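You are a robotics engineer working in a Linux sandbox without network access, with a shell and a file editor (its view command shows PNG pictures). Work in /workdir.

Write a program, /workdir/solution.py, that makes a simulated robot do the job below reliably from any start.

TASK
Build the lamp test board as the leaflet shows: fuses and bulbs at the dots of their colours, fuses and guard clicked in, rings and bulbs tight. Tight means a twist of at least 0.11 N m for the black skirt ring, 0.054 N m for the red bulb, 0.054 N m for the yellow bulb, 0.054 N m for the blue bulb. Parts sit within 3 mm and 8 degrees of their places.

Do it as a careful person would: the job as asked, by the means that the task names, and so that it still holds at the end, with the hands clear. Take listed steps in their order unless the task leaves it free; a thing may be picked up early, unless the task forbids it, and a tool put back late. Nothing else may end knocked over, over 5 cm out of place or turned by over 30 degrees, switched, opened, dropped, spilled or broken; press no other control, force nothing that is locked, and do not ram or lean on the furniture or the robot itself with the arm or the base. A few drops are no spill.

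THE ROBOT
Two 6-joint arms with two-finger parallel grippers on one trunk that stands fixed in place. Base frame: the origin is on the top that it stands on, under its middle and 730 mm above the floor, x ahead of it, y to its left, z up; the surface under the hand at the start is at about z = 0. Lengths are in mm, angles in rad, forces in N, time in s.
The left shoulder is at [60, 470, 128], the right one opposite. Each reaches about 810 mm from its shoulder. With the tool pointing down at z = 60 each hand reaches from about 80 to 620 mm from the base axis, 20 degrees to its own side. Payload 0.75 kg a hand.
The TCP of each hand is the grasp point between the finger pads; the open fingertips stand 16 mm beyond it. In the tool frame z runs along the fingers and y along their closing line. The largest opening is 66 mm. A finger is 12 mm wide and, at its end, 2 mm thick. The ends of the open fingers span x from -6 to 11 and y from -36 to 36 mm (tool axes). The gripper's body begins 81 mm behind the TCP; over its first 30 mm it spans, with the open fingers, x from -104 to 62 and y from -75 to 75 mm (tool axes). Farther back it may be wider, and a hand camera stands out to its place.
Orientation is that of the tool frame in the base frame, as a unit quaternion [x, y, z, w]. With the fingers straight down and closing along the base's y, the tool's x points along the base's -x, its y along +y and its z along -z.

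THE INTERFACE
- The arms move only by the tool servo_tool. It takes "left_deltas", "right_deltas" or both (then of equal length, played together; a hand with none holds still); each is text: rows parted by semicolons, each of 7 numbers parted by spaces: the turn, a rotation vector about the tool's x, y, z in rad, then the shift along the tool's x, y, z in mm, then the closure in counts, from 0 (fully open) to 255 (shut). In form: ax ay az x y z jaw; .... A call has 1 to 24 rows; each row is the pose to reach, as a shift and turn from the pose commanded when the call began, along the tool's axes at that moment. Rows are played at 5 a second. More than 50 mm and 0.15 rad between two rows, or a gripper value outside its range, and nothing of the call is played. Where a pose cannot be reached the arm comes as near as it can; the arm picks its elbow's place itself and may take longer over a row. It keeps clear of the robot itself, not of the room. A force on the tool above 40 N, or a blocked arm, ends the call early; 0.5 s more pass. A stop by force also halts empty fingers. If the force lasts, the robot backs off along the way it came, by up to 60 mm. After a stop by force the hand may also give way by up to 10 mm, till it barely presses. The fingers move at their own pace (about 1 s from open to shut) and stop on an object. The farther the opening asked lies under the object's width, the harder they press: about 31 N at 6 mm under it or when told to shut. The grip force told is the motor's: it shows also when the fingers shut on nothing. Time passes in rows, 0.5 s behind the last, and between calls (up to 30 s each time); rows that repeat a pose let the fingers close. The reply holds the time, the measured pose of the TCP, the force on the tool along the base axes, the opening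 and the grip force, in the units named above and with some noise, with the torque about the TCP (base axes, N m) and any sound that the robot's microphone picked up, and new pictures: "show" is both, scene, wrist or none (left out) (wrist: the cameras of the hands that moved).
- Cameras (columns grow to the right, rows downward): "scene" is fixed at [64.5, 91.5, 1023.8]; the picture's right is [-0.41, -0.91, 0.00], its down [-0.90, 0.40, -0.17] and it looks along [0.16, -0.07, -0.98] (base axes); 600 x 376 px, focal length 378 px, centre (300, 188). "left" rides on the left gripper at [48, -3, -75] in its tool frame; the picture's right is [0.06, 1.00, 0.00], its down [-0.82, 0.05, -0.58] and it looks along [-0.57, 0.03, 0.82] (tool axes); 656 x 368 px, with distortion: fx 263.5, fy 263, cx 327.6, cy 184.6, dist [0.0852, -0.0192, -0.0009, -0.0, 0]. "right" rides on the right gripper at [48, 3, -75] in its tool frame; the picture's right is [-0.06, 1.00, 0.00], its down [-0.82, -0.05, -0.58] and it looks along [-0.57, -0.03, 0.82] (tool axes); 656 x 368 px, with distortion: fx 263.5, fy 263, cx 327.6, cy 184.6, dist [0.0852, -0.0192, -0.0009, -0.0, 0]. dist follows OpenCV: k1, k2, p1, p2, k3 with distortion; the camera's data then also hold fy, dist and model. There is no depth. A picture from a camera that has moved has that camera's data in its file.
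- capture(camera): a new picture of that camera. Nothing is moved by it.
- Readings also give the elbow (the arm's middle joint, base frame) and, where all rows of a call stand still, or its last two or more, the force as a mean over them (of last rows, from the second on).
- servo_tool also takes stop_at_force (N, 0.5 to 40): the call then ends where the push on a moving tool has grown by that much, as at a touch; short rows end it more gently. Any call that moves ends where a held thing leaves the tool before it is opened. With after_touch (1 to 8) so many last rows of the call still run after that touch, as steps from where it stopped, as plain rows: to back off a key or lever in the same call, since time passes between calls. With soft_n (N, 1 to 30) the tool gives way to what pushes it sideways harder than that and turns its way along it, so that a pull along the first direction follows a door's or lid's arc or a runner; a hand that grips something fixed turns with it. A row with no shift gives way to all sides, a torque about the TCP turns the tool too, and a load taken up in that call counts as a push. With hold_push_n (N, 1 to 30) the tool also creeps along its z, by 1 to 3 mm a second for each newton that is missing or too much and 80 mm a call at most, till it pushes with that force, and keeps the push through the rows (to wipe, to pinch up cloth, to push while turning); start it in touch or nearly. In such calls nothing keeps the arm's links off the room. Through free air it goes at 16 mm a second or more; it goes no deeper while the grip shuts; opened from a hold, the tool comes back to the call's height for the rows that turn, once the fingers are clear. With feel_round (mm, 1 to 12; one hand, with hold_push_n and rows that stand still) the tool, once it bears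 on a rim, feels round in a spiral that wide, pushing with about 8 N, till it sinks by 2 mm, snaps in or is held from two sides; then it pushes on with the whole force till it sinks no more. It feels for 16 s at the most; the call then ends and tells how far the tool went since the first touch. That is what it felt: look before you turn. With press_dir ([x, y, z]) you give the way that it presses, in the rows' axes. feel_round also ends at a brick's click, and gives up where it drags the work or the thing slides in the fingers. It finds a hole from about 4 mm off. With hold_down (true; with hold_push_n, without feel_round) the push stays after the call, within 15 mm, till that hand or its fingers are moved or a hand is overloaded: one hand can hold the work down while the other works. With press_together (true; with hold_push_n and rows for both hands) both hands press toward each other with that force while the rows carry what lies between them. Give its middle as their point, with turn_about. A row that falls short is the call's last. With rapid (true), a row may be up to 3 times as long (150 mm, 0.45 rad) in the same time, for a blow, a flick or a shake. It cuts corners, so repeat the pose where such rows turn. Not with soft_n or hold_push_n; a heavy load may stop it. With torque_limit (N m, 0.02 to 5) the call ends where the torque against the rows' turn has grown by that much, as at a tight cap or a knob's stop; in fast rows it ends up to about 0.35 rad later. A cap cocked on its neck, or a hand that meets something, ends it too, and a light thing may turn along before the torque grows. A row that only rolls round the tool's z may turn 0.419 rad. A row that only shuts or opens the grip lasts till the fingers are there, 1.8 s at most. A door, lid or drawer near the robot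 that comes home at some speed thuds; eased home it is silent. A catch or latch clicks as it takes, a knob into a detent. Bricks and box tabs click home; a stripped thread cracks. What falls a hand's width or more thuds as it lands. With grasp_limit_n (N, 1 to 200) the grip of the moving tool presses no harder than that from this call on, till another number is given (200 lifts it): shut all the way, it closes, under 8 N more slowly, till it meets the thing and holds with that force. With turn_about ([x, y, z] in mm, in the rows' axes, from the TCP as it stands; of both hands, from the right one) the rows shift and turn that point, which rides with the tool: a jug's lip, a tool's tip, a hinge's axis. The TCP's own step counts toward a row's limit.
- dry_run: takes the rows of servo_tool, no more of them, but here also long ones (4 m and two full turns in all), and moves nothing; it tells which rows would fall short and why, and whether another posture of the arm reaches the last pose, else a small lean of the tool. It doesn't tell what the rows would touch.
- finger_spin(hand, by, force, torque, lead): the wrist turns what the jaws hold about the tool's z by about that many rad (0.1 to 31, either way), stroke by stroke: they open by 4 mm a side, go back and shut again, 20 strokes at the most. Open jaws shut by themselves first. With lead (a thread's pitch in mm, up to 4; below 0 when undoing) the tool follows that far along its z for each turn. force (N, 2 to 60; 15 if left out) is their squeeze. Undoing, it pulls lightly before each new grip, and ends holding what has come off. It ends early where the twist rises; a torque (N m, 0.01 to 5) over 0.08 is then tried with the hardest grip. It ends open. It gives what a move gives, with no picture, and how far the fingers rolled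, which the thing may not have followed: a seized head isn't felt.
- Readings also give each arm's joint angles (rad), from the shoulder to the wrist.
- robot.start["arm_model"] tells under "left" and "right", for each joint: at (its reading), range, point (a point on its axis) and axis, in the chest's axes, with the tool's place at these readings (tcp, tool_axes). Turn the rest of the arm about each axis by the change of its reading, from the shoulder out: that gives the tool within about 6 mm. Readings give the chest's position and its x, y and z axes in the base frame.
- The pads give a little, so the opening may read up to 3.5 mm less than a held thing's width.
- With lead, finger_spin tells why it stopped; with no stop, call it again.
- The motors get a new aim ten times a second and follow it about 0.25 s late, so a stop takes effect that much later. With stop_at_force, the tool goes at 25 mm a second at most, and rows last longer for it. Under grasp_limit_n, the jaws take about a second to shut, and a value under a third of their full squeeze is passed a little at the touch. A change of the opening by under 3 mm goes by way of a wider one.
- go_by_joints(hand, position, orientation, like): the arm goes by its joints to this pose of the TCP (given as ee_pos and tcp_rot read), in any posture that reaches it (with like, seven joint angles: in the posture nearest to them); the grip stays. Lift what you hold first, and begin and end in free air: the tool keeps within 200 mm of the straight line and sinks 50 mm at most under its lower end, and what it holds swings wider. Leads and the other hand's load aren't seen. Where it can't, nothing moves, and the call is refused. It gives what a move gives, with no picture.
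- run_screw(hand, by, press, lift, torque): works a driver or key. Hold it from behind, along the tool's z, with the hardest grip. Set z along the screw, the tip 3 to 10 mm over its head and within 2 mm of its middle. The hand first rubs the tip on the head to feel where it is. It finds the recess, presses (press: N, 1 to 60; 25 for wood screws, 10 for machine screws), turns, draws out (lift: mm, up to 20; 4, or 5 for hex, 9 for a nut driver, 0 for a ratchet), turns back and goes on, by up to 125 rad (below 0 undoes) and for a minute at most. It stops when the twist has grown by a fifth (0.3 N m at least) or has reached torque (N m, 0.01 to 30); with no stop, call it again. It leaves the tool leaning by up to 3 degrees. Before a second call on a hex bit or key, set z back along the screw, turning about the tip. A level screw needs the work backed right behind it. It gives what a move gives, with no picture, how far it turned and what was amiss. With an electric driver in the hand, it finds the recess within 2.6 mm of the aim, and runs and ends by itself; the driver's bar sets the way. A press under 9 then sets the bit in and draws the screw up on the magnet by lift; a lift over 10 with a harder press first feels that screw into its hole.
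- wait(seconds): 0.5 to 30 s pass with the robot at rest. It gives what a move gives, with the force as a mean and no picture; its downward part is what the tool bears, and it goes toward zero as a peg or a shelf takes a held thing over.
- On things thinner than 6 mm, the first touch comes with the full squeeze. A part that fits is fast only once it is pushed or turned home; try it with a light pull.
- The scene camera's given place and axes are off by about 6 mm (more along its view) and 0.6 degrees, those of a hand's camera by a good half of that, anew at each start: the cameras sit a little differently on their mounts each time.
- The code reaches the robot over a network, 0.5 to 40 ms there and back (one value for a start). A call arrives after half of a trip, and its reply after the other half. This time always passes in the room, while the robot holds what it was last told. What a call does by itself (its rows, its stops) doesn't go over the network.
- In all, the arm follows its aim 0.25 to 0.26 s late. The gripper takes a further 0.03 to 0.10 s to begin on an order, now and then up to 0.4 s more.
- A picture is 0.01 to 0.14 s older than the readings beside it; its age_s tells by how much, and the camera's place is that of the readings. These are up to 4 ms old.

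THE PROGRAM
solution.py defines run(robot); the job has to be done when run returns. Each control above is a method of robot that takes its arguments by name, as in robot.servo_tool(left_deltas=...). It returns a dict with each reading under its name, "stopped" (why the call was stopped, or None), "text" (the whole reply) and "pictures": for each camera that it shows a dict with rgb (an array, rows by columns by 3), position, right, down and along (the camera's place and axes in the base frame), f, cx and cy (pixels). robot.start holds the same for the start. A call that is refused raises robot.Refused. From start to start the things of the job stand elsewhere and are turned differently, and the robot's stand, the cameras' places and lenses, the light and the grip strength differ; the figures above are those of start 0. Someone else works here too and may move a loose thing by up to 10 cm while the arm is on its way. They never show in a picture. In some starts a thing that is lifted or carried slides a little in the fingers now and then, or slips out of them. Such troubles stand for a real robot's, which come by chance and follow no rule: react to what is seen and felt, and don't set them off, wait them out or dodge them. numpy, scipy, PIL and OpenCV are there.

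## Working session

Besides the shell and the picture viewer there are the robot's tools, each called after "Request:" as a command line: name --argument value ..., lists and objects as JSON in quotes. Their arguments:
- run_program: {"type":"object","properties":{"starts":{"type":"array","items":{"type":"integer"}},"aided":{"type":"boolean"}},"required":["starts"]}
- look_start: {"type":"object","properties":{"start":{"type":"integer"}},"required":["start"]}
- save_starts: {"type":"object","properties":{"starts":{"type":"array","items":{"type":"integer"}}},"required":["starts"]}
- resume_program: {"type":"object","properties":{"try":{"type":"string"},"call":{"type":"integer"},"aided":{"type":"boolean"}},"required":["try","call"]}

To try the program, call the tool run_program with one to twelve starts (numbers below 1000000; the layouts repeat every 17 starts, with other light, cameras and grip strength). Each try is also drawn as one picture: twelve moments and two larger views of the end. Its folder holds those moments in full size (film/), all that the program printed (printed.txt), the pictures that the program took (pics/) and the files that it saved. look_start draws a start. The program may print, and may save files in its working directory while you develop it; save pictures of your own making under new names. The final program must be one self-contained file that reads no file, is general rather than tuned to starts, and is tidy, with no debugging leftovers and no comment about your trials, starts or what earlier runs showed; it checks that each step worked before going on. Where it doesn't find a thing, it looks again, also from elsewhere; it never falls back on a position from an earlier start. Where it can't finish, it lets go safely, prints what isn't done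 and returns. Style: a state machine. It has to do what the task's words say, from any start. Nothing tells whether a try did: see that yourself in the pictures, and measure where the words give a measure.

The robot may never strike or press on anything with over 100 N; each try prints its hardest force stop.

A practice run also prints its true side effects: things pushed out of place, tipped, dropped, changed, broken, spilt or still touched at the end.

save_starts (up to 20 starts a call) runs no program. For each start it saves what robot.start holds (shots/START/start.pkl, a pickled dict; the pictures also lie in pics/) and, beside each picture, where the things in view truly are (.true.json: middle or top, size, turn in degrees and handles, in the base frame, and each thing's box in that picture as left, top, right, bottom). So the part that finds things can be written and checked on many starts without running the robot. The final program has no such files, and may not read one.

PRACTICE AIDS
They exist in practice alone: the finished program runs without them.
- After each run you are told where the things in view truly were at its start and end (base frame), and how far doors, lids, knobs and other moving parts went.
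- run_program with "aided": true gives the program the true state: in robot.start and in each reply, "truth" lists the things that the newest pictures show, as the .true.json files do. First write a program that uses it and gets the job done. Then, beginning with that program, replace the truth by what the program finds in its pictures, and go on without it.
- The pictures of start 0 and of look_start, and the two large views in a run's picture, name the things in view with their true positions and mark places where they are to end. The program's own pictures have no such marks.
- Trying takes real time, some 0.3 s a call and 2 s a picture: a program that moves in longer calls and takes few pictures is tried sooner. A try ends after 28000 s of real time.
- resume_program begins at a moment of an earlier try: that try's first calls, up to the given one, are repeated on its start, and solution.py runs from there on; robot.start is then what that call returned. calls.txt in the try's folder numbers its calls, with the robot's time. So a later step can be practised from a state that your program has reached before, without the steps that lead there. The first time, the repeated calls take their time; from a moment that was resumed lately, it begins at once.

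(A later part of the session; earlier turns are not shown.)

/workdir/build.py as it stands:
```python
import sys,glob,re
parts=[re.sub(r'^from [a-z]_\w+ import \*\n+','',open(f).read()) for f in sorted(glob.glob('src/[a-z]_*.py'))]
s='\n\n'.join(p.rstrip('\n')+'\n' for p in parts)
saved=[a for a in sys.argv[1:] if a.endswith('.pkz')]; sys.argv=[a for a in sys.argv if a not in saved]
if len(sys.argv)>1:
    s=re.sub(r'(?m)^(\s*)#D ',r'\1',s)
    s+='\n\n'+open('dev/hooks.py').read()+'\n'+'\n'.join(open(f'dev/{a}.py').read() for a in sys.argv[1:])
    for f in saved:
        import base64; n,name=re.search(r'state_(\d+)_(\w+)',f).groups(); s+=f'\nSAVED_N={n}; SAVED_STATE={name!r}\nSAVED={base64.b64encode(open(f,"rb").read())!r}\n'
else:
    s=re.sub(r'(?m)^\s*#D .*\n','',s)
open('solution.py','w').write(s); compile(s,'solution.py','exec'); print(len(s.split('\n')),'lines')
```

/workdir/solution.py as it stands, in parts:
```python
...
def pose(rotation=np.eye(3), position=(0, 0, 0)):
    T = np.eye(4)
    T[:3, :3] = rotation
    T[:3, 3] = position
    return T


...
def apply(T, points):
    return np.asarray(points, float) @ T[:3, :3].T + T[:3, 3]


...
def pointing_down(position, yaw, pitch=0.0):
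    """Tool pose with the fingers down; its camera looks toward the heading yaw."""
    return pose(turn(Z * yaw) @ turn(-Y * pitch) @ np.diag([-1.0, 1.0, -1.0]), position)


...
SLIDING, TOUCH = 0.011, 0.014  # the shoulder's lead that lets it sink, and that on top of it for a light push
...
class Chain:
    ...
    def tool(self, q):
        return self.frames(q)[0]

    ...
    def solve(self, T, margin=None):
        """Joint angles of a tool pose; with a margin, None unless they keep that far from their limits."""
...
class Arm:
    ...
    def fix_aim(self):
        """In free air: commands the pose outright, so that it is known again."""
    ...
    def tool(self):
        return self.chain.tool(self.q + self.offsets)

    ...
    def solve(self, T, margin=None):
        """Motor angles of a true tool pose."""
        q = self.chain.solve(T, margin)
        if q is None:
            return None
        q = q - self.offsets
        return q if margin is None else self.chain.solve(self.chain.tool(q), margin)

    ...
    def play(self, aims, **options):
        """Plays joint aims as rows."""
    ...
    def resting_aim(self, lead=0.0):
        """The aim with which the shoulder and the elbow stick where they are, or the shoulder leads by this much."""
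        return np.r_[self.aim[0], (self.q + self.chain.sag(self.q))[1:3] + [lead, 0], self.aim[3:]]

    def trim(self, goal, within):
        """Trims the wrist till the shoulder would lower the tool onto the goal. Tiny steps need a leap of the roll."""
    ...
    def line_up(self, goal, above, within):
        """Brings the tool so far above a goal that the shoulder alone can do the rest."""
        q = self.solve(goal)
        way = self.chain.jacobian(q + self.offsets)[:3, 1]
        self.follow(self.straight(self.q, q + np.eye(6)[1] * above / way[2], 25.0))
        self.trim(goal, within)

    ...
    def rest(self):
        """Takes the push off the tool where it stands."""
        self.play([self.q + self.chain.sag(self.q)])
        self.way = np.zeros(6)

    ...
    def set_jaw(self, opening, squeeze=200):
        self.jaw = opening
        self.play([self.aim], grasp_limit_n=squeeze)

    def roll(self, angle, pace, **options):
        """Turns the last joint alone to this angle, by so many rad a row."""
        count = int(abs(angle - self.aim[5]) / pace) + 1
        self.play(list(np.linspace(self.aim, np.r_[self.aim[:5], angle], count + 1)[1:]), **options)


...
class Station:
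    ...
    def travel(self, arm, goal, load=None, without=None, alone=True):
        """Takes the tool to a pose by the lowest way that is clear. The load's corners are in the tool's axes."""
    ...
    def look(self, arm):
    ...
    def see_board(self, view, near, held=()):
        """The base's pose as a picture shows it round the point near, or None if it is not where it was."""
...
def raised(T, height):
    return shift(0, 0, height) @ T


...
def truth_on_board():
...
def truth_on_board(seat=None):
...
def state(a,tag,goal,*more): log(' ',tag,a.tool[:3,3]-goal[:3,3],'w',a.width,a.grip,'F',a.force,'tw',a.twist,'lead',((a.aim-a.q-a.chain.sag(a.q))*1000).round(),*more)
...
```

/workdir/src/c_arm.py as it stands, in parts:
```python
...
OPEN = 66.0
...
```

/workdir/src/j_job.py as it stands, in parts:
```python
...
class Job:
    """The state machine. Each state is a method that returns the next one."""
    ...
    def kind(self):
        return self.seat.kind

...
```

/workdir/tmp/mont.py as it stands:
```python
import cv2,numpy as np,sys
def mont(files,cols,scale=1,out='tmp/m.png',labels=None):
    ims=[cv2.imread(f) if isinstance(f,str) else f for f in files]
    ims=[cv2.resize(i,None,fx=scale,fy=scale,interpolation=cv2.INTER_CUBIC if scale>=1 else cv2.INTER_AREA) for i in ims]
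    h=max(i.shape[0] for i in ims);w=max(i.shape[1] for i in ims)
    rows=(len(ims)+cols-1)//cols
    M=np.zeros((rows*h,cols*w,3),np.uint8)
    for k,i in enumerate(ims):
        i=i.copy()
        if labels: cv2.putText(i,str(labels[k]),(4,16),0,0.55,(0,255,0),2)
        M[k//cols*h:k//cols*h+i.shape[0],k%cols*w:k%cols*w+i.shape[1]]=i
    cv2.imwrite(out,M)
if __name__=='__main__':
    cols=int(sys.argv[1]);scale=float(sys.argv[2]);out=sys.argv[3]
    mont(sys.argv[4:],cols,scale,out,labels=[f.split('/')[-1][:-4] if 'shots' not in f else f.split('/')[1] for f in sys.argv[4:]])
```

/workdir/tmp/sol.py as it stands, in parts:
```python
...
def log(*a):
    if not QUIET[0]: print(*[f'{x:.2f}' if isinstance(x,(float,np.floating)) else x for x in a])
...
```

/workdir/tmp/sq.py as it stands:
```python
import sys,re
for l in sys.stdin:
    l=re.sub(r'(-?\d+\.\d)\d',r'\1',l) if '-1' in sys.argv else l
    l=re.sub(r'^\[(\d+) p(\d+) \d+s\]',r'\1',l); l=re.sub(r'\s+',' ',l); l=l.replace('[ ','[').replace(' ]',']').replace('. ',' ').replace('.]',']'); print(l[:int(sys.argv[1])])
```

```bash
cd /workdir && grep -v "stock\|-- " runs/013_start4/log.txt | python3 tmp/sq.py 190 -1 | cut -c1-330 | head -110
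```

```text
24 calibration 5 0.5 1.9 [307.0 65.2 -1.5] [-2.6 0.9 11.7 44.9 -50 26.5 -2.7 -0.3 -6.9 -0.9 -2.7 0.7] [-8.6 3 6.1 -8.8 14.1 27.7 -0 2.5 4.3 -7.1 -6.9 0.5] 
57 calibration 21 0.8 3.2 [307.5 66.2 -1.5] [-5.6 -1.3 13.2 45.7 -48.7 23.2 -2.8 -0.5 -6.7 -2.6 -2 0.6] [-7.3 -2.5 9.9 -11.8 10.1 28.2 -0.2 2.7 4.3 -4.3 -4.5 0.9] 
57 PLAN blue fuse 0.0 right True [407.6 -17.1 10.2 0.8 -1 81.6] [265.1 16.6 31 0 0 89.4] [2 0 12 0 180 0] 
60 dry {'stopped': None, 'text': 'every row is in reach', 'every row is in reach': '', 'truth': [{'name': 'wooden lamp base', 'centre': [305.0, 70.0, 17.0], 'size': [300.0, 130.0, 34.0], 'ya
61 seen 0.8 1.0 [1.5 3.7 4.6 0.1 1.1 6.6] (1,-6,1;0) 
64 grasp [-0.0 -0.9 1.3] w 27.0 0.1 F [-7.5 -9.2 -2.9] tw -0.0 lead [0 0 2 2 -5 -0] 
65 closed [0.7 -0.1 0.6] w 8.6 33.4 F [5.7 8.9 -0.3] tw -0.0 lead [0 0 0 2 3 -0] 
68 held 0.9 0.9 71 [1.0 0.1 -0.4] [-0 0.2 0.3] handle [2.0 0.0 12.8] 
68 board 0.9 146 [0.3 -0.0 -0.1] [0.3 -1.1 -0.2] [0.3 0.0 0.2] 
72 lined [-0.2 0.2 9.3] w 8.6 32.6 F [-1.7 -2.8 0.3] tw 0.1 lead [3 0 -0 -1 -4 -1] [0.4 0.2 0] 
75 sunk [0.0 0.8 4.4] w 8.6 33.0 F [-2.2 -7 7.6] tw -0.0 lead [3 25 0 -1 3 -1] 
76 held 0.9 0.9 71 [-0.0 0 0.0] [0 -0.2 -0.2] handle [2 0.0 12.9] 
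76 base 305,70 -90 | fuse 48,-42 z30-40 y0 t0 
77 press 12 [-0.0 0.3 2.0] w 8.6 32.7 F [-3.3 -6.2 8.1] tw 0.0 lead [0 29 11 0 5 0] 
78 > servo_tool heard: snap 
78 press 18 [-0.1 -0.2 -0.3] w 8.6 33.1 F [-1.1 -4.1 14.3] tw -0.0 lead [0 39 22 1 1 0] 
79 press 24 [-0.0 -0.2 -2.6] w 8.6 33.2 F [-2.3 -6.4 19.1] tw 0.0 lead [1 50 30 -0 3 -1] 
83 board 0.9 297 [0.1 0.0 -0.2] [-0.2 -0.8 3.3] [0.2 0.0 0.2] 
83 RESULT blue fuse 0.9 [0 -0.1 0.7 -0 0.3 0.5] base 305,70 -90 | fuse 50,-42 z26-36 y0 t0 
83 PLAN yellow fuse 0.0 left True [405.1 35.3 14.9 -0.6 -0.6 -92.8] [265.4 66 31 -0 -0 -90.4] [2 0 12 0 180 0] 
87 dry {'stopped': None, 'text': 'every row is in reach', 'every row is in reach': '', 'truth': [{'name': 'wooden lamp base', 'centre': [305.0, 70.0, 17.0], 'size': [300.0, 130.0, 34.0], 'ya
88 seen 0.8 1.0 [-1.4 1.4 -1 0 0.4 0.4] (3,-4,-0;-0) 
97 grasp [0.2 -0.6 0.1] w 27.0 0.0 F [2.4 -3 1] tw -0.0 lead [0 -0 4 -0 -2 -0] 
98 closed [-0.2 0.2 0.5] w 8.6 33.1 F [-5.7 8 0] tw -0.0 lead [0 -0 5 -0 -8 -0] 
101 held 0.9 0.9 63 [-0.3 -0.0 -0.1] [0 0.3 -0.3] handle [2.2 -0.0 12.0] 
101 board 0.9 130 [-0.5 0.3 -0.1] [-3.6 -1.6 -1.2] [0.1 0.0 0.2] 
102 lined [0.3 -0.6 10.3] w 8.6 33.1 F [-1 -0.7 2.5] tw -0.0 lead [-5 10 9 5 -5 -6] [0.0 -0.1 0] 
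105 sunk [0.3 -1.1 4.6] w 8.6 33.4 F [-5.1 8.3 9.8] tw -0.1 lead [-3 23 2 -3 -8 1] 
108 held 0.9 0.9 64 [-0.0 -0.0 0.0] [-0 -0.1 0.1] handle [2.1 -0.1 12.1] 
108 board 0.9 117 [-0.3 0.0 -0.3] [-4.0 -1.4 -2.3] [0.1 0.0 0.2] 
112 lined [0.0 -0.4 10.0] w 8.6 33.3 F [1.2 -1.4 -0.3] tw -0.0 lead [2 1 -1 1 -2 -3] [0.3 -0.3 0] 
115 sunk [0.1 -1.0 4.4] w 8.6 33.4 F [-4.7 10.1 9.6] tw -0.1 lead [2 23 3 1 -6 0] 
118 held 0.9 0.9 64 [0.1 0.1 -0.1] [0 0.4 -0.4] handle [2.3 0.0 11.9] 
118 board 0.9 120 [-0.1 0.0 -0.4] [-3.9 -1.2 -0.9] [0.1 0.0 0.2] 
123 lined [0.7 -0.8 10.8] w 8.6 32.9 F [0.2 -0.7 0.2] tw -0.0 lead [-3 0 -0 1 -1 -10] [-0.2 -0.0 0] 
126 sunk [0.3 -1.1 5.3] w 8.6 33.3 F [-4.5 7.4 8.8] tw -0.0 lead [-2 24 1 -3 -4 -1] 
129 held 0.9 0.9 64 [-0.3 -0.2 0.4] [-0 -0.5 0.3] handle [2.0 -0.1 12.4] 
129 board 0.9 118 [-0.2 -0.0 -0.2] [-3.8 -1.8 0.1] [0.1 0.0 0.2] 
132 lined [0.2 -0.7 10.7] w 8.6 33.6 F [-2.1 3.2 -1.2] tw -0.0 lead [4 -0 1 -0 -4 -1] [0.1 -0.1 0] 
135 sunk [0.0 -1.2 4.4] w 8.6 32.9 F [-2.3 6.6 8.5] tw 0.0 lead [3 21 6 1 -9 1] 
138 held 0.8 0.8 63 [0.3 0.1 -0.7] [0 0.8 -0.0] handle [2.4 -0.0 11.6] 
138 board 0.9 130 [0.2 0.9 -0.3] [-4.2 -1.9 0.2] [0.1 0.0 0.2] 
141 lined [0.4 -0.3 10.7] w 8.6 32.7 F [-3.5 5.9 -2.4] tw -0.1 lead [-2 0 0 0 -7 -6] [0.0 -0.4 0] 
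144 sunk [1.3 -0.9 5.6] w 8.6 33.0 F [-2.3 4.6 9.5] tw -0.0 lead [-1 25 1 0 -3 -6] 
147 held 0.8 0.9 62 [1.2 -0.2 -1.8] [0 2.3 0.1] handle [3.6 -0.2 9.8] 
147 board 0.9 124 [-0.1 0.3 -0.2] [-4.0 -1.9 -0.3] [0.1 0.0 0.2] 
149 lined [-0.0 -0.8 10.1] w 8.6 32.7 F [-1.5 2.4 -0.9] tw -0.0 lead [-5 0 -1 -2 -5 -5] [0.4 0.0 0] 
151 sunk [0.1 -0.9 7] w 8.6 32.9 F [-5.6 8.1 9.8] tw -0.1 lead [-5 22 5 -0 -8 -5] 
154 held 0.9 0.9 64 [-1.0 0.0 1.6] [-0 -1.8 0.1] handle [2.5 -0.2 11.4] 
154 board 0.9 115 [0.0 0.1 -0.4] [-4 -1.8 0.8] [0.2 0.0 0.2] 
156 lined [0.7 -0.3 10.5] w 8.6 33.4 F [0.6 0.3 -0.8] tw -0.1 lead [4 -1 0 1 -0 -5] [-0.3 -0.4 0] 
158 sunk [0.2 -0.6 6.5] w 8.6 33.1 F [-3.4 8.6 9.3] tw 0.0 lead [4 21 4 -1 -4 3] 
159 held 0.9 0.9 64 [-0.2 0.1 0.2] [-0 -0.9 -0.0] handle [2.3 -0.0 11.7] 
159 base 306,70 -90 | fuse 3,-42 z30-41 y0 t1 
160 press 12 [0.1 -1.9 5.1] w 8.6 33.1 F [-2.8 3.7 10.4] tw -0.0 lead [-1 23 17 -5 -2 -1] 
161 press 18 [-0.0 -1.7 2.9] w 8.6 33.2 F [-3.2 0.6 16.2] tw -0.0 lead [-1 34 19 -5 4 -1] 
162 press 24 [-0.1 -1.7 0.9] w 8.8 32.9 F [-0.4 0.2 21.4] tw -0.0 lead [-2 44 28 -4 2 -3] 
163 press 30 [-0.1 -0.9 -4.2] w 8.6 33.1 F [0.3 -3.4 23.5] tw -0.1 lead [-1 49 32 -5 5 -0] 
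167 board 0.9 233 [-0.0 0.2 -0.0] [-4.1 -1.7 -0.8] [0.1 0.0 0.2] 
167 RESULT yellow fuse 0.9 [-0.3 -0.2 7.7 0 -1.2 0.6] base 306,70 -90 | fuse 3,-42 z26-41 y0 t8 
167 PLAN red fuse 0.7 left True [404.1 -65.6 11 -9 -1.4 83.9] [267.2 116.6 31 -0 -0 -90.6] [2 0 12 0 171.4 0] 
170 dry {'stopped': None, 'text': 'every row is in reach', 'every row is in reach': '', 'truth': [{'name': 'wooden lamp base', 'centre': [306.0, 70.0, 17.0], 'size': [300.0, 130.0, 34.0], 'y
171 seen 0.8 1.0 [-0.1 0.8 4.2 -0.1 -3.1 1.7] (2,-6,1;-3) 
174 grasp [-2.6 2.4 -0.0] w 26.8 0.0 F [-1.6 2.3 -0.8] tw -0.0 lead [-0 -0 -2 -2 -3 0] 
175 closed [-2.1 2.3 0.3] w 8.5 32.6 F [-4.3 7 -0.7] tw -0.0 lead [-0 -2 2 0 -5 -0] 
179 held 0.9 0.9 69 [-0.2 2.7 0.8] [-0.0 -2.1 0.6] handle [3.9 -0.1 13.4] 
179 board 1.0 144 [0.0 0 0.0] [-3.0 -2.3 0.9] [0.1 0.0 0.2] 
182 lined [0.6 -1.2 9.8] w 8.5 32.6 F [2 -2.9 0.2] tw -0.1 lead [4 0 -1 3 2 -10] [-0.2 0.5 0] 
185 sunk [-0.2 -0.8 4.1] w 8.6 33.2 F [-1.8 6.9 7.4] tw -0.0 lead [2 22 3 4 -4 -3] 
188 held 0.9 0.9 69 [0.0 -0.0 0.2] [0.0 -0.0 -0.7] handle [3.9 -0.1 13.7] 
188 board 0.9 144 [-0.3 0.0 -0.0] [-3.3 -2.2 0.7] [0.1 0.0 0.2] 
189 lined [0.1 -0.6 11.1] w 8.6 33.0 F [0.8 -0.7 3.2] tw -0.1 lead [4 10 12 -2 -10 -2] [0.3 -0.3 -0] 
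192 sunk [0.1 -2.0 4.3] w 8.6 33.0 F [-3.7 7.5 9.8] tw 0.0 lead [2 23 1 -0 -9 -1] 
195 held 0.9 0.9 69 [0 0.0 0.1] [-0 0.3 0.1] handle [3.9 -0.1 13.8] 
195 board 0.9 135 [0.3 0.4 -0.2] [-3.7 -3.0 -1.8] [0.1 0.0 0.2] 
196 lined [0.2 -0.4 11.1] w 8.6 33.0 F [0.9 -0.9 3.2] tw 0.1 lead [-5 11 11 4 -9 1] [0.2 -0.5 0] 
199 sunk [-0.0 -1.4 4.3] w 8.5 33.2 F [-3 4.6 9.1] tw 0.1 lead [-6 22 4 1 -8 -0] 
202 held 0.9 0.9 69 [0.1 -0.0 -0.2] [-0 0.0 0.0] handle [4.1 -0.2 13.5] 
202 board 0.9 149 [-0.4 0.0 -0.2] [-3.5 -1.9 -1.2] [0.1 0.0 0.2] 
207 lined [0.5 -1.0 8.8] w 8.6 33.1 F [0.8 -2.1 -1.2] tw -0.0 lead [-2 1 -1 1 4 -3] [-0.2 0.4 0] 
210 sunk [-0.5 -0.4 4.4] w 8.6 33.4 F [-2.6 3.4 9.6] tw -0.0 lead [-3 24 1 -0 -2 -3] 
211 held 0.9 0.9 68 [0.2 0.1 -0.4] [0 0.5 -0.1] handle [4.3 -0.1 13.1] 
211 base 307,70 -90 | fuse -50,-42 z28-41 y180 t20 
212 press 12 [0.4 -0.5 3.1] w 8.6 32.7 F [1.7 0.5 11.4] tw 0.1 lead [2 23 10 13 -4 1] 
213 > servo_tool heard: snap 
213 press 18 [0.7 -0.3 0.4] w 8.5 32.7 F [1.5 1.2 17.3] tw 0.0 lead [6 28 20 13 -13 1] 
214 press 24 [0.6 -0.6 -3.1] w 8.6 32.9 F [0 3.1 19.8] tw 0.0 lead [4 38 23 17 -12 0] 
218 board 0.9 304 [-0.1 0.5 0.1] [-4.1 0.1 -2.4] [0.1 0.0 0.2] 
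218 RESULT red fuse 0.9 [0.2 -0 1.5 0 1 0.1] base 307,70 -90 | fuse -50,-42 z24-38 y180 t26 
218 PLAN guard 0.5 right True [491.4 -71.6 -1 -0.1 -0.4 99.8] [266.9 66.9 18.5 0 0 89.2] [-18 0 22 0 180 0] 
221 dry {'stopped': None, 'text': 'every row is in reach', 'every row is in reach': '', 'truth': [{'name': 'wooden lamp base', 'centre': [307.0, 70.0, 17.0], 'size': [300.0, 130.0, 34.0], 'y
222 seen 0.9 0.8 [-0.6 0.3 0.6 -0 -0.1 -0.2] (1,-6,-1;-0) 
225 grasp [1.9 0.7 1.3] w 43.0 0.0 F [-8.8 -8.1 -0.8] tw 0.0 lead [-0 0 3 1 -6 -0] 
226 closed [3.0 1.3 1.3] w 24.8 33.1 F [-3.5 -2.9 -0.4] tw -0.0 lead [-0 1 3 2 0 -0] 
229 held 1.0 1.0 130 [-0.8 -1.8 0.5] [-0.4 0.1 -0.5] handle [-18.3 0.2 9.9] 
229 board 0.9 83 [0.1 0.2 -0.0] [-0.1 -0.4 1.4] [0.4 0.1 0.2] 
230 lined [-0.1 0.2 16.3] w 24.8 32.9 F [8.1 16.9 -1] tw -0.1 lead [4 -16 7 0 -1 9] [0.1 -0.1 0] 
235 sunk [0.4 1.5 1.6] w 24.8 33.6 F [-0.7 -1.2 9.8] tw -0.0 lead [3 23 3 2 -8 4] 
238 held 0.9 1.0 130 [-0.3 -0.0 -0.2] [-0.1 -0.5 0.1] handle [-18.6 0.1 9.7] 
238 board 0.9 92 [-0.0 -0.3 -0.0] [-0.5 -0.1 -0.1] [0.4 0.1 0.2] 
241 lined [0.0 0.7 23.1] w 24.8 32.8 F [0.8 4.2 -0.7] tw 0.1 lead [3 -0 -1 1 2 -8] [0.2 0.1 0] 
248 sunk [0.4 2.8 1.5] w 24.8 32.9 F [-7.1 -17.6 6.9] tw -0.0 lead [2 23 4 1 -12 -0] 
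251 held 0.9 0.9 130 [-0.5 -0.0 -0.3] [0.0 -0.5 0.2] handle [-19.1 0.1 9.4] 
251 board 0.9 91 [0.2 -0.0 0.1] [-0.0 -0.3 -0.7] [0.4 0.1 0.2] 
258 lined [0.6 1.0 33.5] w 24.8 32.9 F [-1.4 -5.2 -1.5] tw 0.1 lead [3 0 -1 2 -1 -10] [-0.0 0.5 0] 
267 sunk [0.7 3.4 1.4] w 24.8 33.0 F [-6.5 -16.3 6.8] tw -0.0 lead [3 18 12 0 -13 2] 
270 held 0.8 0.9 131 [-0.5 -0.0 -0.1] [0.0 -0.6 0.1] handle [-19.6 0.0 9.2] 
270 board 1.0 89 [-0.0 0.3 0.2] [0.2 -0.4 -0.0] [0.4 0.1 0.2] 
271 lined [0.3 1.0 21.4] w 24.8 33.2 F [-1 -2.6 2.9] tw -0.0 lead [-4 10 11 -4 -6 1] [-0.0 -0.3 0] 
278 sunk [0.2 0.8 1.6] w 24.8 33.2 F [-3.2 -6.8 4.5] tw -0.0 lead [-3 25 -0 -6 1 2] 
```

```bash
cd /workdir && cat > tmp/lg.sh <<'EOF'
#!/bin/bash
# lg.sh run pattern width
grep -E "$2" runs/$1/log.txt | python3 tmp/sq.py ${3:-170} -1
EOF
chmod +x tmp/lg.sh; for s in 3 4 13; do echo == $s; tmp/lg.sh 013_start$s "PLAN|sunk|RESULT|heard|TROUBLE|press [0-9]" 260 | sed -E 's/ w [0-9. ]+ F / F/; s/ tw [-0-9.]+//; s/(True|False) .* (\[[^]]*\]) (\[[^]]*\])/\1 \2 \3/' | awk -v s=$s 's!=4||$1>278' | cut -c1-200; done; grep -h dry runs/013*/log.txt | cut -c1-150 | grep -v "every row is in" | head -3
```

```text
== 3
57 PLAN yellow fuse 0.0 left True [248.2 92.3 31 -0 -0 -93.2] [2 0 12 0 180 0] 
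81 sunk [0.1 -0.7 1.3] F[-2.2 4.9 12.9] lead [3 25 -0 2 -14 -6] 
82 > servo_tool heard: snap 
83 press 12 [-0.0 -0.4 1.2] F[0.4 -0.7 13] lead [-0 24 14 -0 -1 -0] 
87 RESULT yellow fuse 0.8 [0.2 -0.1 1.3 0 0.9 0] base 292,89 -93 | fuse 0,-42 z26-37 y0 t2 
87 PLAN blue fuse 0.0 right True [245.5 42.8 31 0 0 86.9] [2 0 12 0 180 0] 
101 sunk [0.0 1.3 4.6] F[-5.3 -13.4 7.1] lead [-3 23 3 -2 -6 -2] 
108 sunk [0.1 -0.3 4.4] F[-4 -11.8 5.8] lead [4 24 0 1 6 5] 
110 > servo_tool heard: snap 
110 press 12 [0.0 -0.7 1.8] F[0.7 4.4 9.8] lead [0 30 8 -0 7 -1] 
111 press 18 [0.1 -0.8 0.2] F[-3.2 -5.6 15.2] lead [0 41 23 1 1 -0] 
115 RESULT blue fuse 1.0 [0.8 -0.1 0.7 -0 0.1 0] base 292,89 -93 | fuse 50,-41 z26-36 y0 t5 
115 PLAN red fuse 1.3 right True [250.8 141.6 31 0 0 86.9] [2 0 12 -0 -162.8 -0] 
133 sunk [0.1 0.8 5.3] F[0.2 2.6 7.1] lead [-3 24 1 -2 8 1] 
135 press 12 [-0.2 0.5 4.4] F[-1.4 -2.9 9.6] lead [-4 32 25 -8 12 -0] 
136 > servo_tool heard: snap 
136 press 18 [-0.2 -1.4 1.1] F[5.4 20.5 16.2] lead [-3 50 20 -11 28 -1] 
137 press 24 [-0.4 -1.4 1.2] F[-1.2 -0.5 19] lead [-3 66 34 -17 40 -3] 
141 RESULT red fuse 0.9 [0.9 -0.1 1.5 -0 1.6 0.3] base 292,89 -93 | fuse -50,-42 z26-37 y0 t3 
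141 PLAN guard 0.5 right True [247.8 91.1 18.5 0 0 87] [4.1 0 21.8 -0 -171.4 -0] 
162 sunk [0.1 -0.2 1.1] F[1.4 5.8 5.5] lead [-3 25 -0 -1 12 -7] 
164 > servo_tool heard: snap 
164 press 12 [0.1 0.5 -0.3] F[4 13.9 12.8] lead [-2 33 15 -4 13 -0] 
165 press 18 [0.1 0.5 -0.3] F[2.9 12.5 17.6] lead [-1 48 24 -13 15 -2] 
169 RESULT guard 0.7 [-0.1 -0.1 -0.5 -0.1 -0.2 -0.2] base 292,88 -93 | fuse 0,-42 z26-37 y0 t1 
169 PLAN cream foot at the yellow dot 0.0 left True [313.7 87.3 19 -0 -0 -92.9] [2 0 27 46.6 -173.9 -0] 
188 sunk [-0.3 -0.2 -0.2] F[-3.3 8.2 10.7] lead [5 25 0 1 -6 -2] 
192 RESULT cream foot at the yellow dot 0.9 [1 -0.1 -0.7 -0.4 -0.1 -0.1] base 292,88 -93 | foot 1,24 z19-43 y180 t0 
192 PLAN brass shell at the yellow dot 0.0 left True [313.3 88.1 27 -0 -0 -92.9] [2 0 33 90 -155.9 -0] 
211 sunk [0.6 -1.2 -1.0] F[-4.7 9 10.8] lead [5 23 4 -4 -9 4] 
215 RESULT brass shell at the yellow dot 0.6 [0.7 -0.6 -1.9 -3.3 -0.9 1.8] base 292,88 -93 | foot -0,24 z19-43 y180 t0 | shell 1,24 z27-52 y1 t0 
215 PLAN black ring at the yellow dot 1.3 right True [313.5 87.9 33 0 0 72.1] [6.1 0 27.2 -0 -162.8 -0] 
236 sunk [0.2 -0.4 -0.3] F[-1.3 -1.3 7.4] lead [-2 25 1 3 2 -5] 
240 RESULT black ring at the yellow dot 0.9 [0.7 0.3 -0.3 0.1 -0.6 0] base 292,88 -93 | foot -0,25 z19-43 y180 t0 | shell -0,25 z27-52 y1 t0 | ring -0,25 z33-60 y119 t0 
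== 4
280 press 12 [0.7 0.5 1.4] F[4.3 9.3 13.6] lead [1 31 15 1 0 -1] 
281 press 18 [0.6 0.6 1.3] F[3.7 8.9 18.4] lead [-0 48 16 5 4 -0] 
282 press 24 [0.4 0.6 1.1] F[-3.4 -11.6 20.4] lead [0 57 31 5 -3 0] 
283 press 30 [0.4 0.6 1.0] F[-2.8 -8.2 26.7] lead [0 70 39 7 -4 0] 
287 RESULT guard 0.6 [0.2 0.2 1.9 -0.3 -1.3 0.1] base 307,70 -90 | fuse 2,-42 z26-41 y0 t8 
287 PLAN cream foot at the yellow dot 0.0 left True [333.2 66 19 -0 -0 -90.8] [2 0 27 68.9 -166.3 -0] 
307 sunk [0.3 0.2 0.0] F[-1.1 2.2 7] lead [-4 25 0 -5 -1 1] 
311 RESULT cream foot at the yellow dot 0.8 [-0.7 0 0 -0.1 0.2 -0.1] base 307,70 -90 | foot -1,24 z19-43 y0 t0 
311 PLAN brass shell at the yellow dot 0.0 left True [333 66.1 27 -0 -0 -90.8] [2 0 33 90 -155.9 -0] 
314 PLAN brass shell at the yellow dot 0.0 left True [333 66.1 27 -0 -0 -90.8] [2 0 33 90 -155.9 -0] 
335 sunk [0.6 -1.3 -0.4] F[-0.1 -0.2 9.2] lead [3 23 3 -1 -0 -2] 
339 RESULT brass shell at the yellow dot 0.6 [-0.4 -0.9 -0.5 -3 1.8 2.1] base 307,70 -90 | foot 0,24 z19-43 y0 t0 | shell 0,24 z27-52 y2 t0 
339 PLAN black ring at the yellow dot 0.2 left True [332.9 65.9 33 0 0 -60.8] [0.5 0 28 0 180 0] 
356 sunk [1.6 -2.0 1.3] F[-5.3 7.1 5.7] lead [-5 23 1 -1 1 -5] 
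360 RESULT black ring at the yellow dot 0.5 [-0.9 0.1 4.2 1 0.2 0] base 307,70 -90 | foot 0,24 z19-43 y0 t0 | shell 0,24 z27-52 y2 t0 | ring 1,24 z31-67 y-6 t9 
== 13
58 PLAN yellow fuse 0.0 right True [116 67.9 31 0 0 83.8] [2 0 12 0 180 0] 
64 PLAN blue fuse 0.0 right True [110.6 18.2 31 0 0 83.8] [2 0 12 0 180 0] 
78 sunk [0.1 0.8 4.7] F[-1.4 -10.6 5.8] lead [-3 20 8 -1 -9 -5] 
80 press 12 [-0.0 1 3.8] F[-0.6 2.6 11.7] lead [-0 28 15 -2 -0 -0] 
81 > servo_tool heard: snap 
81 press 18 [0.0 -0.0 0.5] F[0.5 -2.4 14.7] lead [0 34 20 -2 -1 1] 
82 press 24 [-0.0 0 -1.0] F[-0.3 4.9 22.4] lead [-0 49 27 -3 3 -0] 
86 RESULT blue fuse 0.9 [-0 -0.1 0.6 0 0.3 -0.2] base 157,62 -96 | fuse 50,-42 z26-36 y0 t0 
86 PLAN yellow fuse 0.0 right True [116.1 67.4 31 0 0 83.8] [2 0 12 0 180 0] 
91 PLAN yellow fuse 0.4 right True [116.1 67.4 31 0 0 83.8] [2 0 12 0 171.4 0] 
107 sunk [0.2 1.4 5.0] F[-1.6 -4.4 6.8] lead [-3 25 -0 -3 2 -3] 
123 sunk [-0.1 1.3 4.2] F[0.2 -7.5 6] lead [0 25 0 1 2 0] 
133 sunk [0.1 1.2 3.6] F[-1.2 -17 4.7] lead [4 25 0 2 -1 -0] 
139 sunk [-0.4 1.3 4.6] F[-0.2 6.6 9] lead [-6 23 2 -1 -4 -6] 
152 sunk [0.8 1.6 5.2] F[0.6 2.5 5.9] lead [4 25 -1 3 5 -1] 
161 sunk [-0.0 -0.5 4.6] F[-1.3 -10.6 6.4] lead [-3 20 10 -0 -10 -7] 
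163 press 12 [0.0 0.7 3.2] F[0 3.1 11.7] lead [-0 32 9 -1 -4 -0] 
164 press 18 [0.0 0.4 0.6] F[0.1 -12.8 15.8] lead [0 40 18 -3 -14 0] 
165 > servo_tool heard: snap 
165 press 24 [0.1 0.9 -2.9] F[-1 -15.9 20.3] lead [-0 50 27 -2 -17 0] 
166 press 30 [0.1 1.0 -6.2] F[0.3 11.2 30.6] lead [-0 66 27 -3 -19 -0] 
170 RESULT yellow fuse 0.9 [-0.2 -0.1 1.5 -0 -0.9 -0.4] base 157,62 -96 | fuse -1,-41 z26-36 y0 t0 
170 PLAN red fuse 0.4 right True [121.3 117.4 31 0 0 84] [2 0 12 -0 -171.4 -0] 
189 sunk [0.3 1.1 4.4] F[-2.2 -17.7 5.7] lead [-3 24 0 -2 -11 -0] 
198 sunk [-0.1 0.9 5.5] F[-0.7 -15.7 4.1] lead [1 24 2 3 -2 -3] 
208 sunk [0.1 0.9 5.7] F[-1.6 -3 6.2] lead [-5 25 -0 1 3 -3] 
220 sunk [-0.1 1.6 5.0] F[-2.3 -7.7 10.3] lead [-5 24 2 -2 -16 -0] 
232 sunk [0.2 1.0 4.8] F[-1.7 -22.6 6.5] lead [3 20 10 2 -20 -5] 
246 sunk [0.7 2.0 5.5] F[-2.5 -16.5 3.6] lead [-3 21 7 1 -4 -0] 
260 sunk [-0.0 4.5 5.8] F[0.8 1.6 5.8] lead [3 20 9 2 -6 -2] 
262 TROUBLE the red fuse does not go in 
```

```bash
cd /workdir
cat > dev/t7.py <<'EOF'
def screw(self):
    S=self.station; a=S.arms[0]; kind=self.kind; s=a.chain.sense
    q=a.solve(pointing_down(apply(self.goal,kind.handle)+kind.depth*Z,0)); q[5]=-2.0*s; tool=a.chain.tool(q+a.offsets)
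    a.jaw=kind.width+14; S.travel(a,raised(tool,40)); view=S.look(a); board=S.see_board(view,self.seat.pose[:3,3]); tool[:3,3]=apply(board@self.seat.pose,kind.handle)+kind.depth*Z
    for k,(sq,lim) in enumerate([(6,None),(6,.15),(6,None),(6,None),(6,None),(6,None),(6,.05),(10,None),(10,.1),(15,.15),(15,None),(22,.2)]):
        a.fix_aim()
        if abs(a.tool[2,3]-tool[2,3])>3: a.line_up(tool,0,1)
        else: a.trim(tool,1)
        a.rest(); a.set_jaw(0,sq); state(a,f'closed {sq} {lim}',tool)
        a.play([a.resting_aim(SLIDING+.006)+np.eye(6)[2]*.004])
        try: a.roll(2.0*s if k<6 else -1.2*s,0.25 if k<6 else .1,**({'torque_limit':lim} if lim else {}))
        except Trouble: pass
        state(a,'rolled',tool,a.q[5]*s,f'{a.twist*1000:.0f}')
        SPY.capture(camera=a.name); log(truth_on_board(self.seat))
        a.rest(); a.set_jaw(kind.width+10); a.fix_aim(); a.roll(-2.0*s,0.4)
        if k<4: tool=raised(tool,-1.4)
Job.screw=screw
EOF
python3 build.py common t7 runs/013_start3/state_240_screw.pkz; ls -la solution.py
```

```text
1813 lines
-rw-r--r-- 1 agent agent 212720 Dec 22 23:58 solution.py
```

Request:
resume_program --try "013_start3" --call 240 --aided true

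```text
start 3: the program ran to its end; ended at 530 s after 110 calls; force stops 0; side effects: none; picture: runs/014_start3/film.png
truly, at the start (base frame, mm): wooden lamp base middle [292.0, 89.0, 17.0], turned -93.0 degrees; brass lamp shell middle [161.0, 16.0, 13.0], turned 13.0 degrees; cream holder foot middle [157.0, 222.0, 12.0], turned 171.0 degrees; brass lamp shell middle [163.0, -73.0, 13.0], turned -178.0 degrees; cream holder foot middle [428.0, 374.0, 12.0], turned -62.0 degrees; brass lamp shell middle [350.0, -196.0, 13.0], turned 49.0 degrees; black skirt ring middle [265.0, -132.0, 14.0], turned 14.0 degrees; red bulb middle [461.0, 194.0, 41.0], turned -80.0 degrees; red fuse middle [424.0, -63.0, 14.0], turned -82.0 degrees; black skirt ring middle [345.0, -131.0, 14.0], turned -89.0 degrees; yellow bulb middle [472.0, 135.0, 41.0], turned -80.0 degrees; yellow fuse middle [410.0, 36.0, 14.0], turned -82.0 degrees; black skirt ring middle [416.0, -140.0, 14.0], turned -83.0 degrees; blue bulb middle [451.0, 253.0, 41.0], turned -80.0 degrees; blue fuse middle [417.0, -13.0, 14.0], turned -82.0 degrees; clear fuse guard middle [486.0, -43.0, 11.0], turned -90.0 degrees
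truly, at the end (base frame, mm): wooden lamp base middle [301.0, 72.0, 17.0], turned -93.0 degrees; cream holder foot middle [405.0, 110.0, 22.0], turned 89.0 degrees; brass lamp shell middle [161.0, 16.0, 13.0], turned 13.0 degrees; cream holder foot middle [157.0, 222.0, 12.0], turned 171.0 degrees; cream holder foot middle [428.0, 374.0, 12.0], turned -62.0 degrees; brass lamp shell middle [350.0, -196.0, 13.0], turned 49.0 degrees; black skirt ring middle [416.0, 110.0, 22.0], turned 89.0 degrees; red bulb middle [461.0, 194.0, 41.0], turned -80.0 degrees; red fuse middle [262.0, 125.0, 32.0], turned -93.0 degrees; black skirt ring middle [345.0, -131.0, 14.0], turned -89.0 degrees; yellow bulb middle [472.0, 135.0, 41.0], turned -80.0 degrees; yellow fuse middle [259.0, 73.0, 31.0], turned -93.0 degrees; black skirt ring middle [444.0, -218.0, 14.0], turned -83.0 degrees; blue bulb middle [451.0, 253.0, 41.0], turned -80.0 degrees; blue fuse middle [257.0, 24.0, 31.0], turned -93.0 degrees; clear fuse guard middle [259.0, 74.0, 30.0], turned -93.0 degrees
```

```bash
cd /workdir && ls -d runs/014*; tmp/lg.sh $(basename runs/014*) . 220
```

```text
runs/014_start3
240 -- screw 
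243 board 0.9 94 [-0.3 0.1 0.1] [-0.0 0.7 -1.4] [0.2 0.1 0.3] 
246 closed 6 None [-0.4 -0.2 0.5] w 42.4 6.0 F [-1.4 4.2 0.1] tw -0.0 lead [-0 -0 1 -0 -2 -0] 
248 rolled [0.7 -0.0 -0.8] w 42.4 6.1 F [-0.7 1.8 5.5] tw -0.1 lead [1 13 5 1 -0 -7] 1.9 -128 
249 base 292,88 -93 | foot 1,24 z19-43 y178 t0 | shell 1,24 z27-52 y0 t0 | ring 1,24 z32-59 y250 t0 
254 closed 6 0.1 [0.1 0.3 1.1] w 41.6 7.2 F [-2.6 4.3 -0.6] tw -0.0 lead [-0 -0 1 0 -4 0] 
256 rolled [-0.4 -0.8 -0.3] w 41.6 6.2 F [-1.6 1.2 4.8] tw -0.1 lead [-3 12 7 -0 -3 -7] 1.9 -130 
257 base 292,88 -93 | foot 1,24 z19-43 y179 t0 | shell 1,24 z27-53 y0 t0 | ring 1,24 z30-58 y24 t0 
263 closed 6 None [-0.0 -0.5 1.5] w 42.0 4.3 F [-1.2 2.8 1.1] tw 0.1 lead [-0 0 1 2 -3 -1] 
265 rolled [0.5 -0.7 -0.3] w 42.0 4.2 F [-0.2 -0.6 1.9] tw -0.1 lead [2 13 5 -1 0 -8] 1.9 -110 
266 base 292,88 -93 | foot 1,24 z19-43 y178 t0 | shell 1,24 z27-53 y0 t0 | ring 1,24 z29-57 y154 t0 
272 closed 6 None [0.5 -0.6 1.4] w 42.4 7.8 F [1.4 -2.4 1.7] tw 0.0 lead [-1 -0 0 -1 -0 -1] 
274 rolled [8.0 2.0 0.8] w 40.7 4.7 F [1.5 0.7 4.6] tw -0.3 lead [13 14 7 8 6 -16] 1.9 -301 
275 base 292,88 -93 | foot -0,24 z19-43 y179 t0 | shell -0,24 z27-52 y3 t0 | ring -0,24 z29-56 y118 t0 
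281 closed 6 None [-0.3 0.1 -1.8] w 0.0 9.9 F [-0.4 2.3 -1.5] tw 0.0 lead [0 -0 0 -3 -1 1] 
283 rolled [-0.4 1.8 -7.2] w 0.0 9.6 F [-1.2 1.6 1.6] tw -0.0 lead [0 6 2 2 -1 -9] 1.9 -88 
284 base 301,72 -93 
290 closed 6 None [0.1 -0.8 -1.6] w 0.0 25.6 F [1.6 -1.1 0.3] tw 0.0 lead [0 -0 2 -0 -1 -0] 
292 rolled [-1.3 1.3 -7.5] w 0.0 25.9 F [-4.3 6.4 0.2] tw -0.0 lead [-0 7 -1 1 -3 -10] 1.9 -62 
293 base 301,72 -93 
299 closed 6 0.0 [-0.9 0.1 -0.9] w 0.0 15.0 F [0.7 -1.4 0.3] tw -0.0 lead [0 1 0 -2 -2 -1] 
301 rolled [-1.4 1.4 -6.1] w 0.0 14.8 F [-3.1 4.4 0.5] tw -0.0 lead [1 6 3 -2 -3 -1] -1.2 -51 
302 base 301,72 -93 
308 closed 10 None [-0.4 0.1 -1.8] w 0.0 8.9 F [-2.6 3.1 -1.4] tw -0.0 lead [1 0 -0 -3 -2 0] 
310 rolled [-0.9 1.1 -6.3] w 0.0 9.2 F [-2.3 3.9 1.4] tw -0.0 lead [-0 7 4 -1 -4 -7] -1.2 -71 
311 base 301,72 -93 
317 closed 10 0.1 [-0.6 0.0 -1.8] w 0.0 17.2 F [0.3 -0.8 -0.3] tw -0.0 lead [-0 0 0 -2 2 -0] 
319 rolled [-1.3 2.0 -7.3] w 0.0 17.8 F [-1.3 -0.1 0.5] tw -0.1 lead [1 5 3 -2 -3 -4] -1.2 -120 
320 base 301,72 -93 
326 closed 15 0.1 [-0.2 0.4 -1.5] w 0.0 25.0 F [-2.1 2.7 -0.7] tw -0.0 lead [0 1 0 -1 -3 0] 
328 rolled [-1.0 1.2 -6.6] w 0.0 25.4 F [-4 5 0.9] tw -0.0 lead [0 6 3 -1 -4 -5] -1.2 -92 
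329 base 301,72 -93 
335 closed 15 None [-0.3 0.9 -2.6] w 0.0 21.5 F [0.7 -1.1 -0.6] tw -0.0 lead [-0 0 -0 -0 -0 -0] 
337 rolled [-1.6 2.5 -8.3] w 0.0 21.0 F [-3.1 3.3 0.5] tw -0.1 lead [-0 7 1 -2 -1 -3] -1.2 -122 
338 base 301,72 -93 
344 closed 22 0.2 [0.8 -0.5 -1.0] w 0.0 7.4 F [0.6 -0.6 -1.1] tw -0.0 lead [0 0 1 1 1 -0] 
346 rolled [-0.0 0.8 -6.1] w 0.0 7.9 F [-0.1 -0.2 1.1] tw -0.1 lead [0 7 3 1 -1 -6] -1.2 -129 
347 base 301,72 -93 
350 real 153.6 cpu 0.5 
```

```bash
cd /workdir && ls runs/014_start3/pics/*.png | head -12 | tr '\n' ' '; sed -n '33,45p;272,284p' runs/014_start3/calls.txt; ls runs/014_start3/film; rm -f tmp/a.png; python3 tmp/mont.py 2 1 tmp/a.png $(ls runs/014_start3/pics/*left.png | sed -n '4,7p')
```

```text
runs/014_start3/pics/273_right.png runs/014_start3/pics/277_left.png runs/014_start3/pics/283_left.png runs/014_start3/pics/292_left.png runs/014_start3/pics/301_left.png runs/014_start3/pics/311_left.png runs/014_start3/pics/321_left.png runs/014_start3/pics/330_left.png runs/014_start3/pics/340_left.png runs/014_start3/pics/349_left.png runs/014_start3/pics/359_left.png runs/014_start3/pics/368_left.png 33 62.9 s servo_tool
34 63.7 s servo_tool
35 66.9 s servo_tool
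36 67.7 s servo_tool
37 70.8 s servo_tool
38 71.6 s servo_tool
39 74.0 s servo_tool
40 74.7 s servo_tool
41 79.5 s servo_tool
42 83.5 s servo_tool
43 84.2 s servo_tool
44 87.5 s servo_tool
45 88.2 s servo_tool
272 420.4 s servo_tool
273 421.1 s servo_tool
274 425.6 s servo_tool
275 425.6 s capture
276 426.4 s servo_tool
277 427.3 s servo_tool
278 429.9 s servo_tool
279 430.9 s servo_tool
280 431.6 s servo_tool
281 435.4 s servo_tool
282 436.1 s servo_tool
283 440.2 s servo_tool
284 440.2 s capture
00_0s.png
01_25s.png
02_46s.png
03_80s.png
04_107s.png
05_162s.png
06_204s.png
07_241s.png
08_302s.png
09_374s.png
10_440s.png
11_530s.png
```

View /workdir/tmp/a.png

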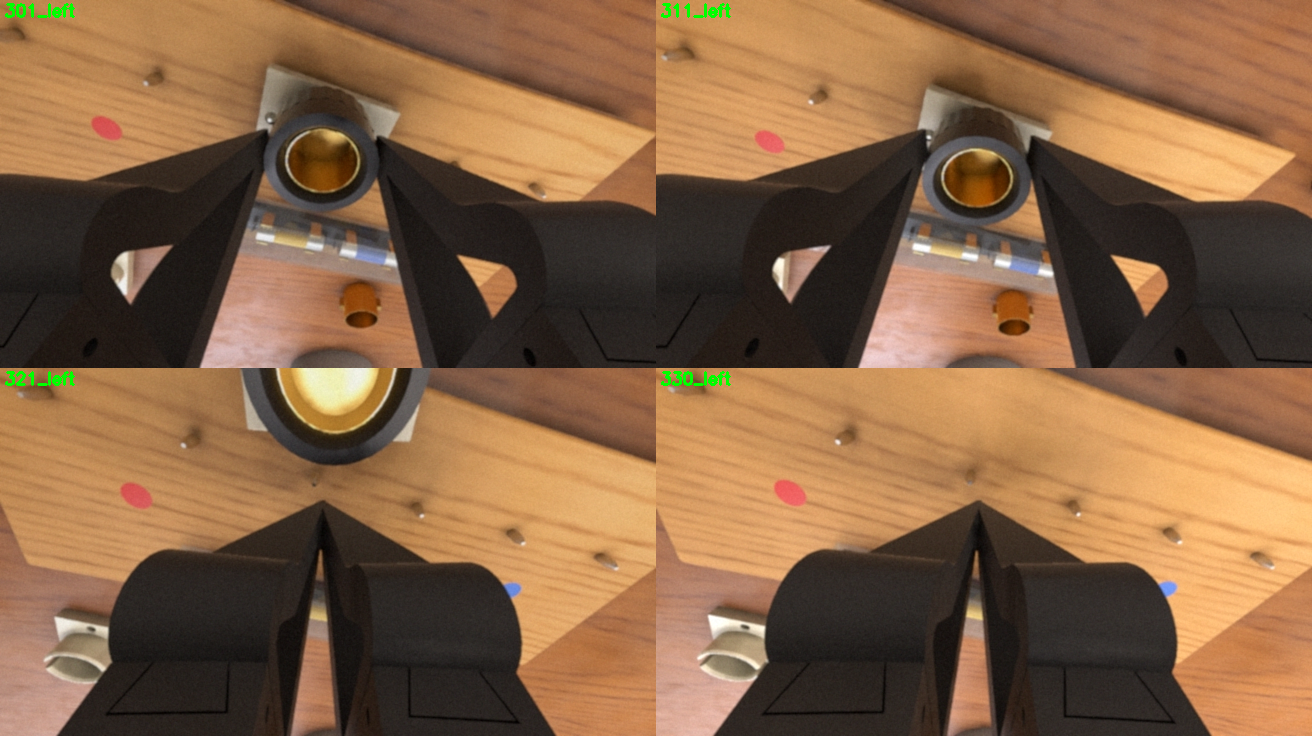

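```bash
cd /workdir && cat > dev/t7.py <<'EOF'
def screw(self):
    S=self.station; a=S.arms[0]; kind=self.kind; s=a.chain.sense; ring=isinstance(kind,Ring)
    q=a.solve(pointing_down(apply(self.goal,kind.handle)+kind.depth*Z,0)); q[5]=-2.5*s; tool=a.chain.tool(q+a.offsets)
    a.jaw=OPEN; S.travel(a,raised(tool,45)); view=S.look(a); board=S.see_board(view,self.seat.pose[:3,3]); tool[:3,3]=apply(board@self.seat.pose,kind.handle)+kind.depth*Z
    def stroke(sq,lim,by,pace):
        if abs(a.tool[2,3]-tool[2,3])>3: a.line_up(tool,0,1)
        else: a.trim(tool,1)
        a.rest(); a.set_jaw(kind.width+4); a.set_jaw(0,sq); log('closed',sq,lim,a.width,a.grip)
        a.play([a.resting_aim(SLIDING+.006)+np.eye(6)[2]*.004]); stop=False
        try: a.roll((by-2.5)*s,pace,**({'torque_limit':lim} if lim else {}))
        except Trouble: stop=True
        state(a,'rolled',tool,f'{a.q[5]*s+2.5:.3f}',f'{a.twist*1000:.0f}')
        SPY.capture(camera=a.name); log(truth_on_board(self.seat))
        if stop: a.aim=a.q
        a.rest(); a.set_jaw(OPEN); state(a,'opened',tool); a.fix_aim(); 
        if stop: state(a,'fixed',tool)
        a.trim(pose(a.tool[:3,:3],tool[:3,3]),2); a.roll(-2.5*s,0.4); return stop
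    for k in range(6):
        if stroke(12 if ring else 8,.13 if ring else .07,5,.25): break
        tool=raised(tool,-1.6)
    if ring:
        for sq,lim in ((12,.13),(12,None),(12,.2),(18,.2),(18,None)): stroke(sq,lim,.4,.05)
        self.seat.done=True; return self.choose
    for sq,lim in ((8,.07),(8,None),(8,.12),(14,.12),(14,None),(22,None),(200,None)): stroke(sq,lim,.4,.05)
Job.screw=screw
EOF
python3 build.py common t7 runs/013_start3/state_240_screw.pkz
```

```text
1821 lines
```

Request:
resume_program --try "013_start3" --call 240 --aided true

```text
start 3: the program ran to its end; ended at 628 s after 208 calls; force stops 0; side effects: none; picture: runs/015_start3/film.png
truly, at the start (base frame, mm): wooden lamp base middle [292.0, 89.0, 17.0], turned -93.0 degrees; brass lamp shell middle [161.0, 16.0, 13.0], turned 13.0 degrees; cream holder foot middle [157.0, 222.0, 12.0], turned 171.0 degrees; brass lamp shell middle [163.0, -73.0, 13.0], turned -178.0 degrees; cream holder foot middle [428.0, 374.0, 12.0], turned -62.0 degrees; brass lamp shell middle [350.0, -196.0, 13.0], turned 49.0 degrees; black skirt ring middle [265.0, -132.0, 14.0], turned 14.0 degrees; red bulb middle [461.0, 194.0, 41.0], turned -80.0 degrees; red fuse middle [424.0, -63.0, 14.0], turned -82.0 degrees; black skirt ring middle [345.0, -131.0, 14.0], turned -89.0 degrees; yellow bulb middle [472.0, 135.0, 41.0], turned -80.0 degrees; yellow fuse middle [410.0, 36.0, 14.0], turned -82.0 degrees; black skirt ring middle [416.0, -140.0, 14.0], turned -83.0 degrees; blue bulb middle [451.0, 253.0, 41.0], turned -80.0 degrees; blue fuse middle [417.0, -13.0, 14.0], turned -82.0 degrees; clear fuse guard middle [486.0, -43.0, 11.0], turned -90.0 degrees
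truly, at the end (base frame, mm): wooden lamp base middle [292.0, 88.0, 17.0], turned -93.0 degrees; cream holder foot middle [316.0, 86.0, 31.0], turned 85.0 degrees; brass lamp shell middle [161.0, 16.0, 13.0], turned 13.0 degrees; cream holder foot middle [157.0, 222.0, 12.0], turned 171.0 degrees; brass lamp shell middle [316.0, 86.0, 40.0], turned -99.0 degrees; cream holder foot middle [428.0, 374.0, 12.0], turned -62.0 degrees; brass lamp shell middle [350.0, -196.0, 13.0], turned 49.0 degrees; black skirt ring middle [316.0, 86.0, 43.0], turned 24.0 degrees; red bulb middle [461.0, 194.0, 41.0], turned -80.0 degrees; red fuse middle [253.0, 141.0, 32.0], turned -93.0 degrees; black skirt ring middle [345.0, -131.0, 14.0], turned -89.0 degrees; yellow bulb middle [316.0, 86.0, 66.0], turned 90.0 degrees; yellow fuse middle [250.0, 89.0, 31.0], turned -93.0 degrees; black skirt ring middle [444.0, -218.0, 14.0], turned -83.0 degrees; blue bulb middle [451.0, 253.0, 41.0], turned -80.0 degrees; blue fuse middle [247.0, 40.0, 31.0], turned -93.0 degrees
```

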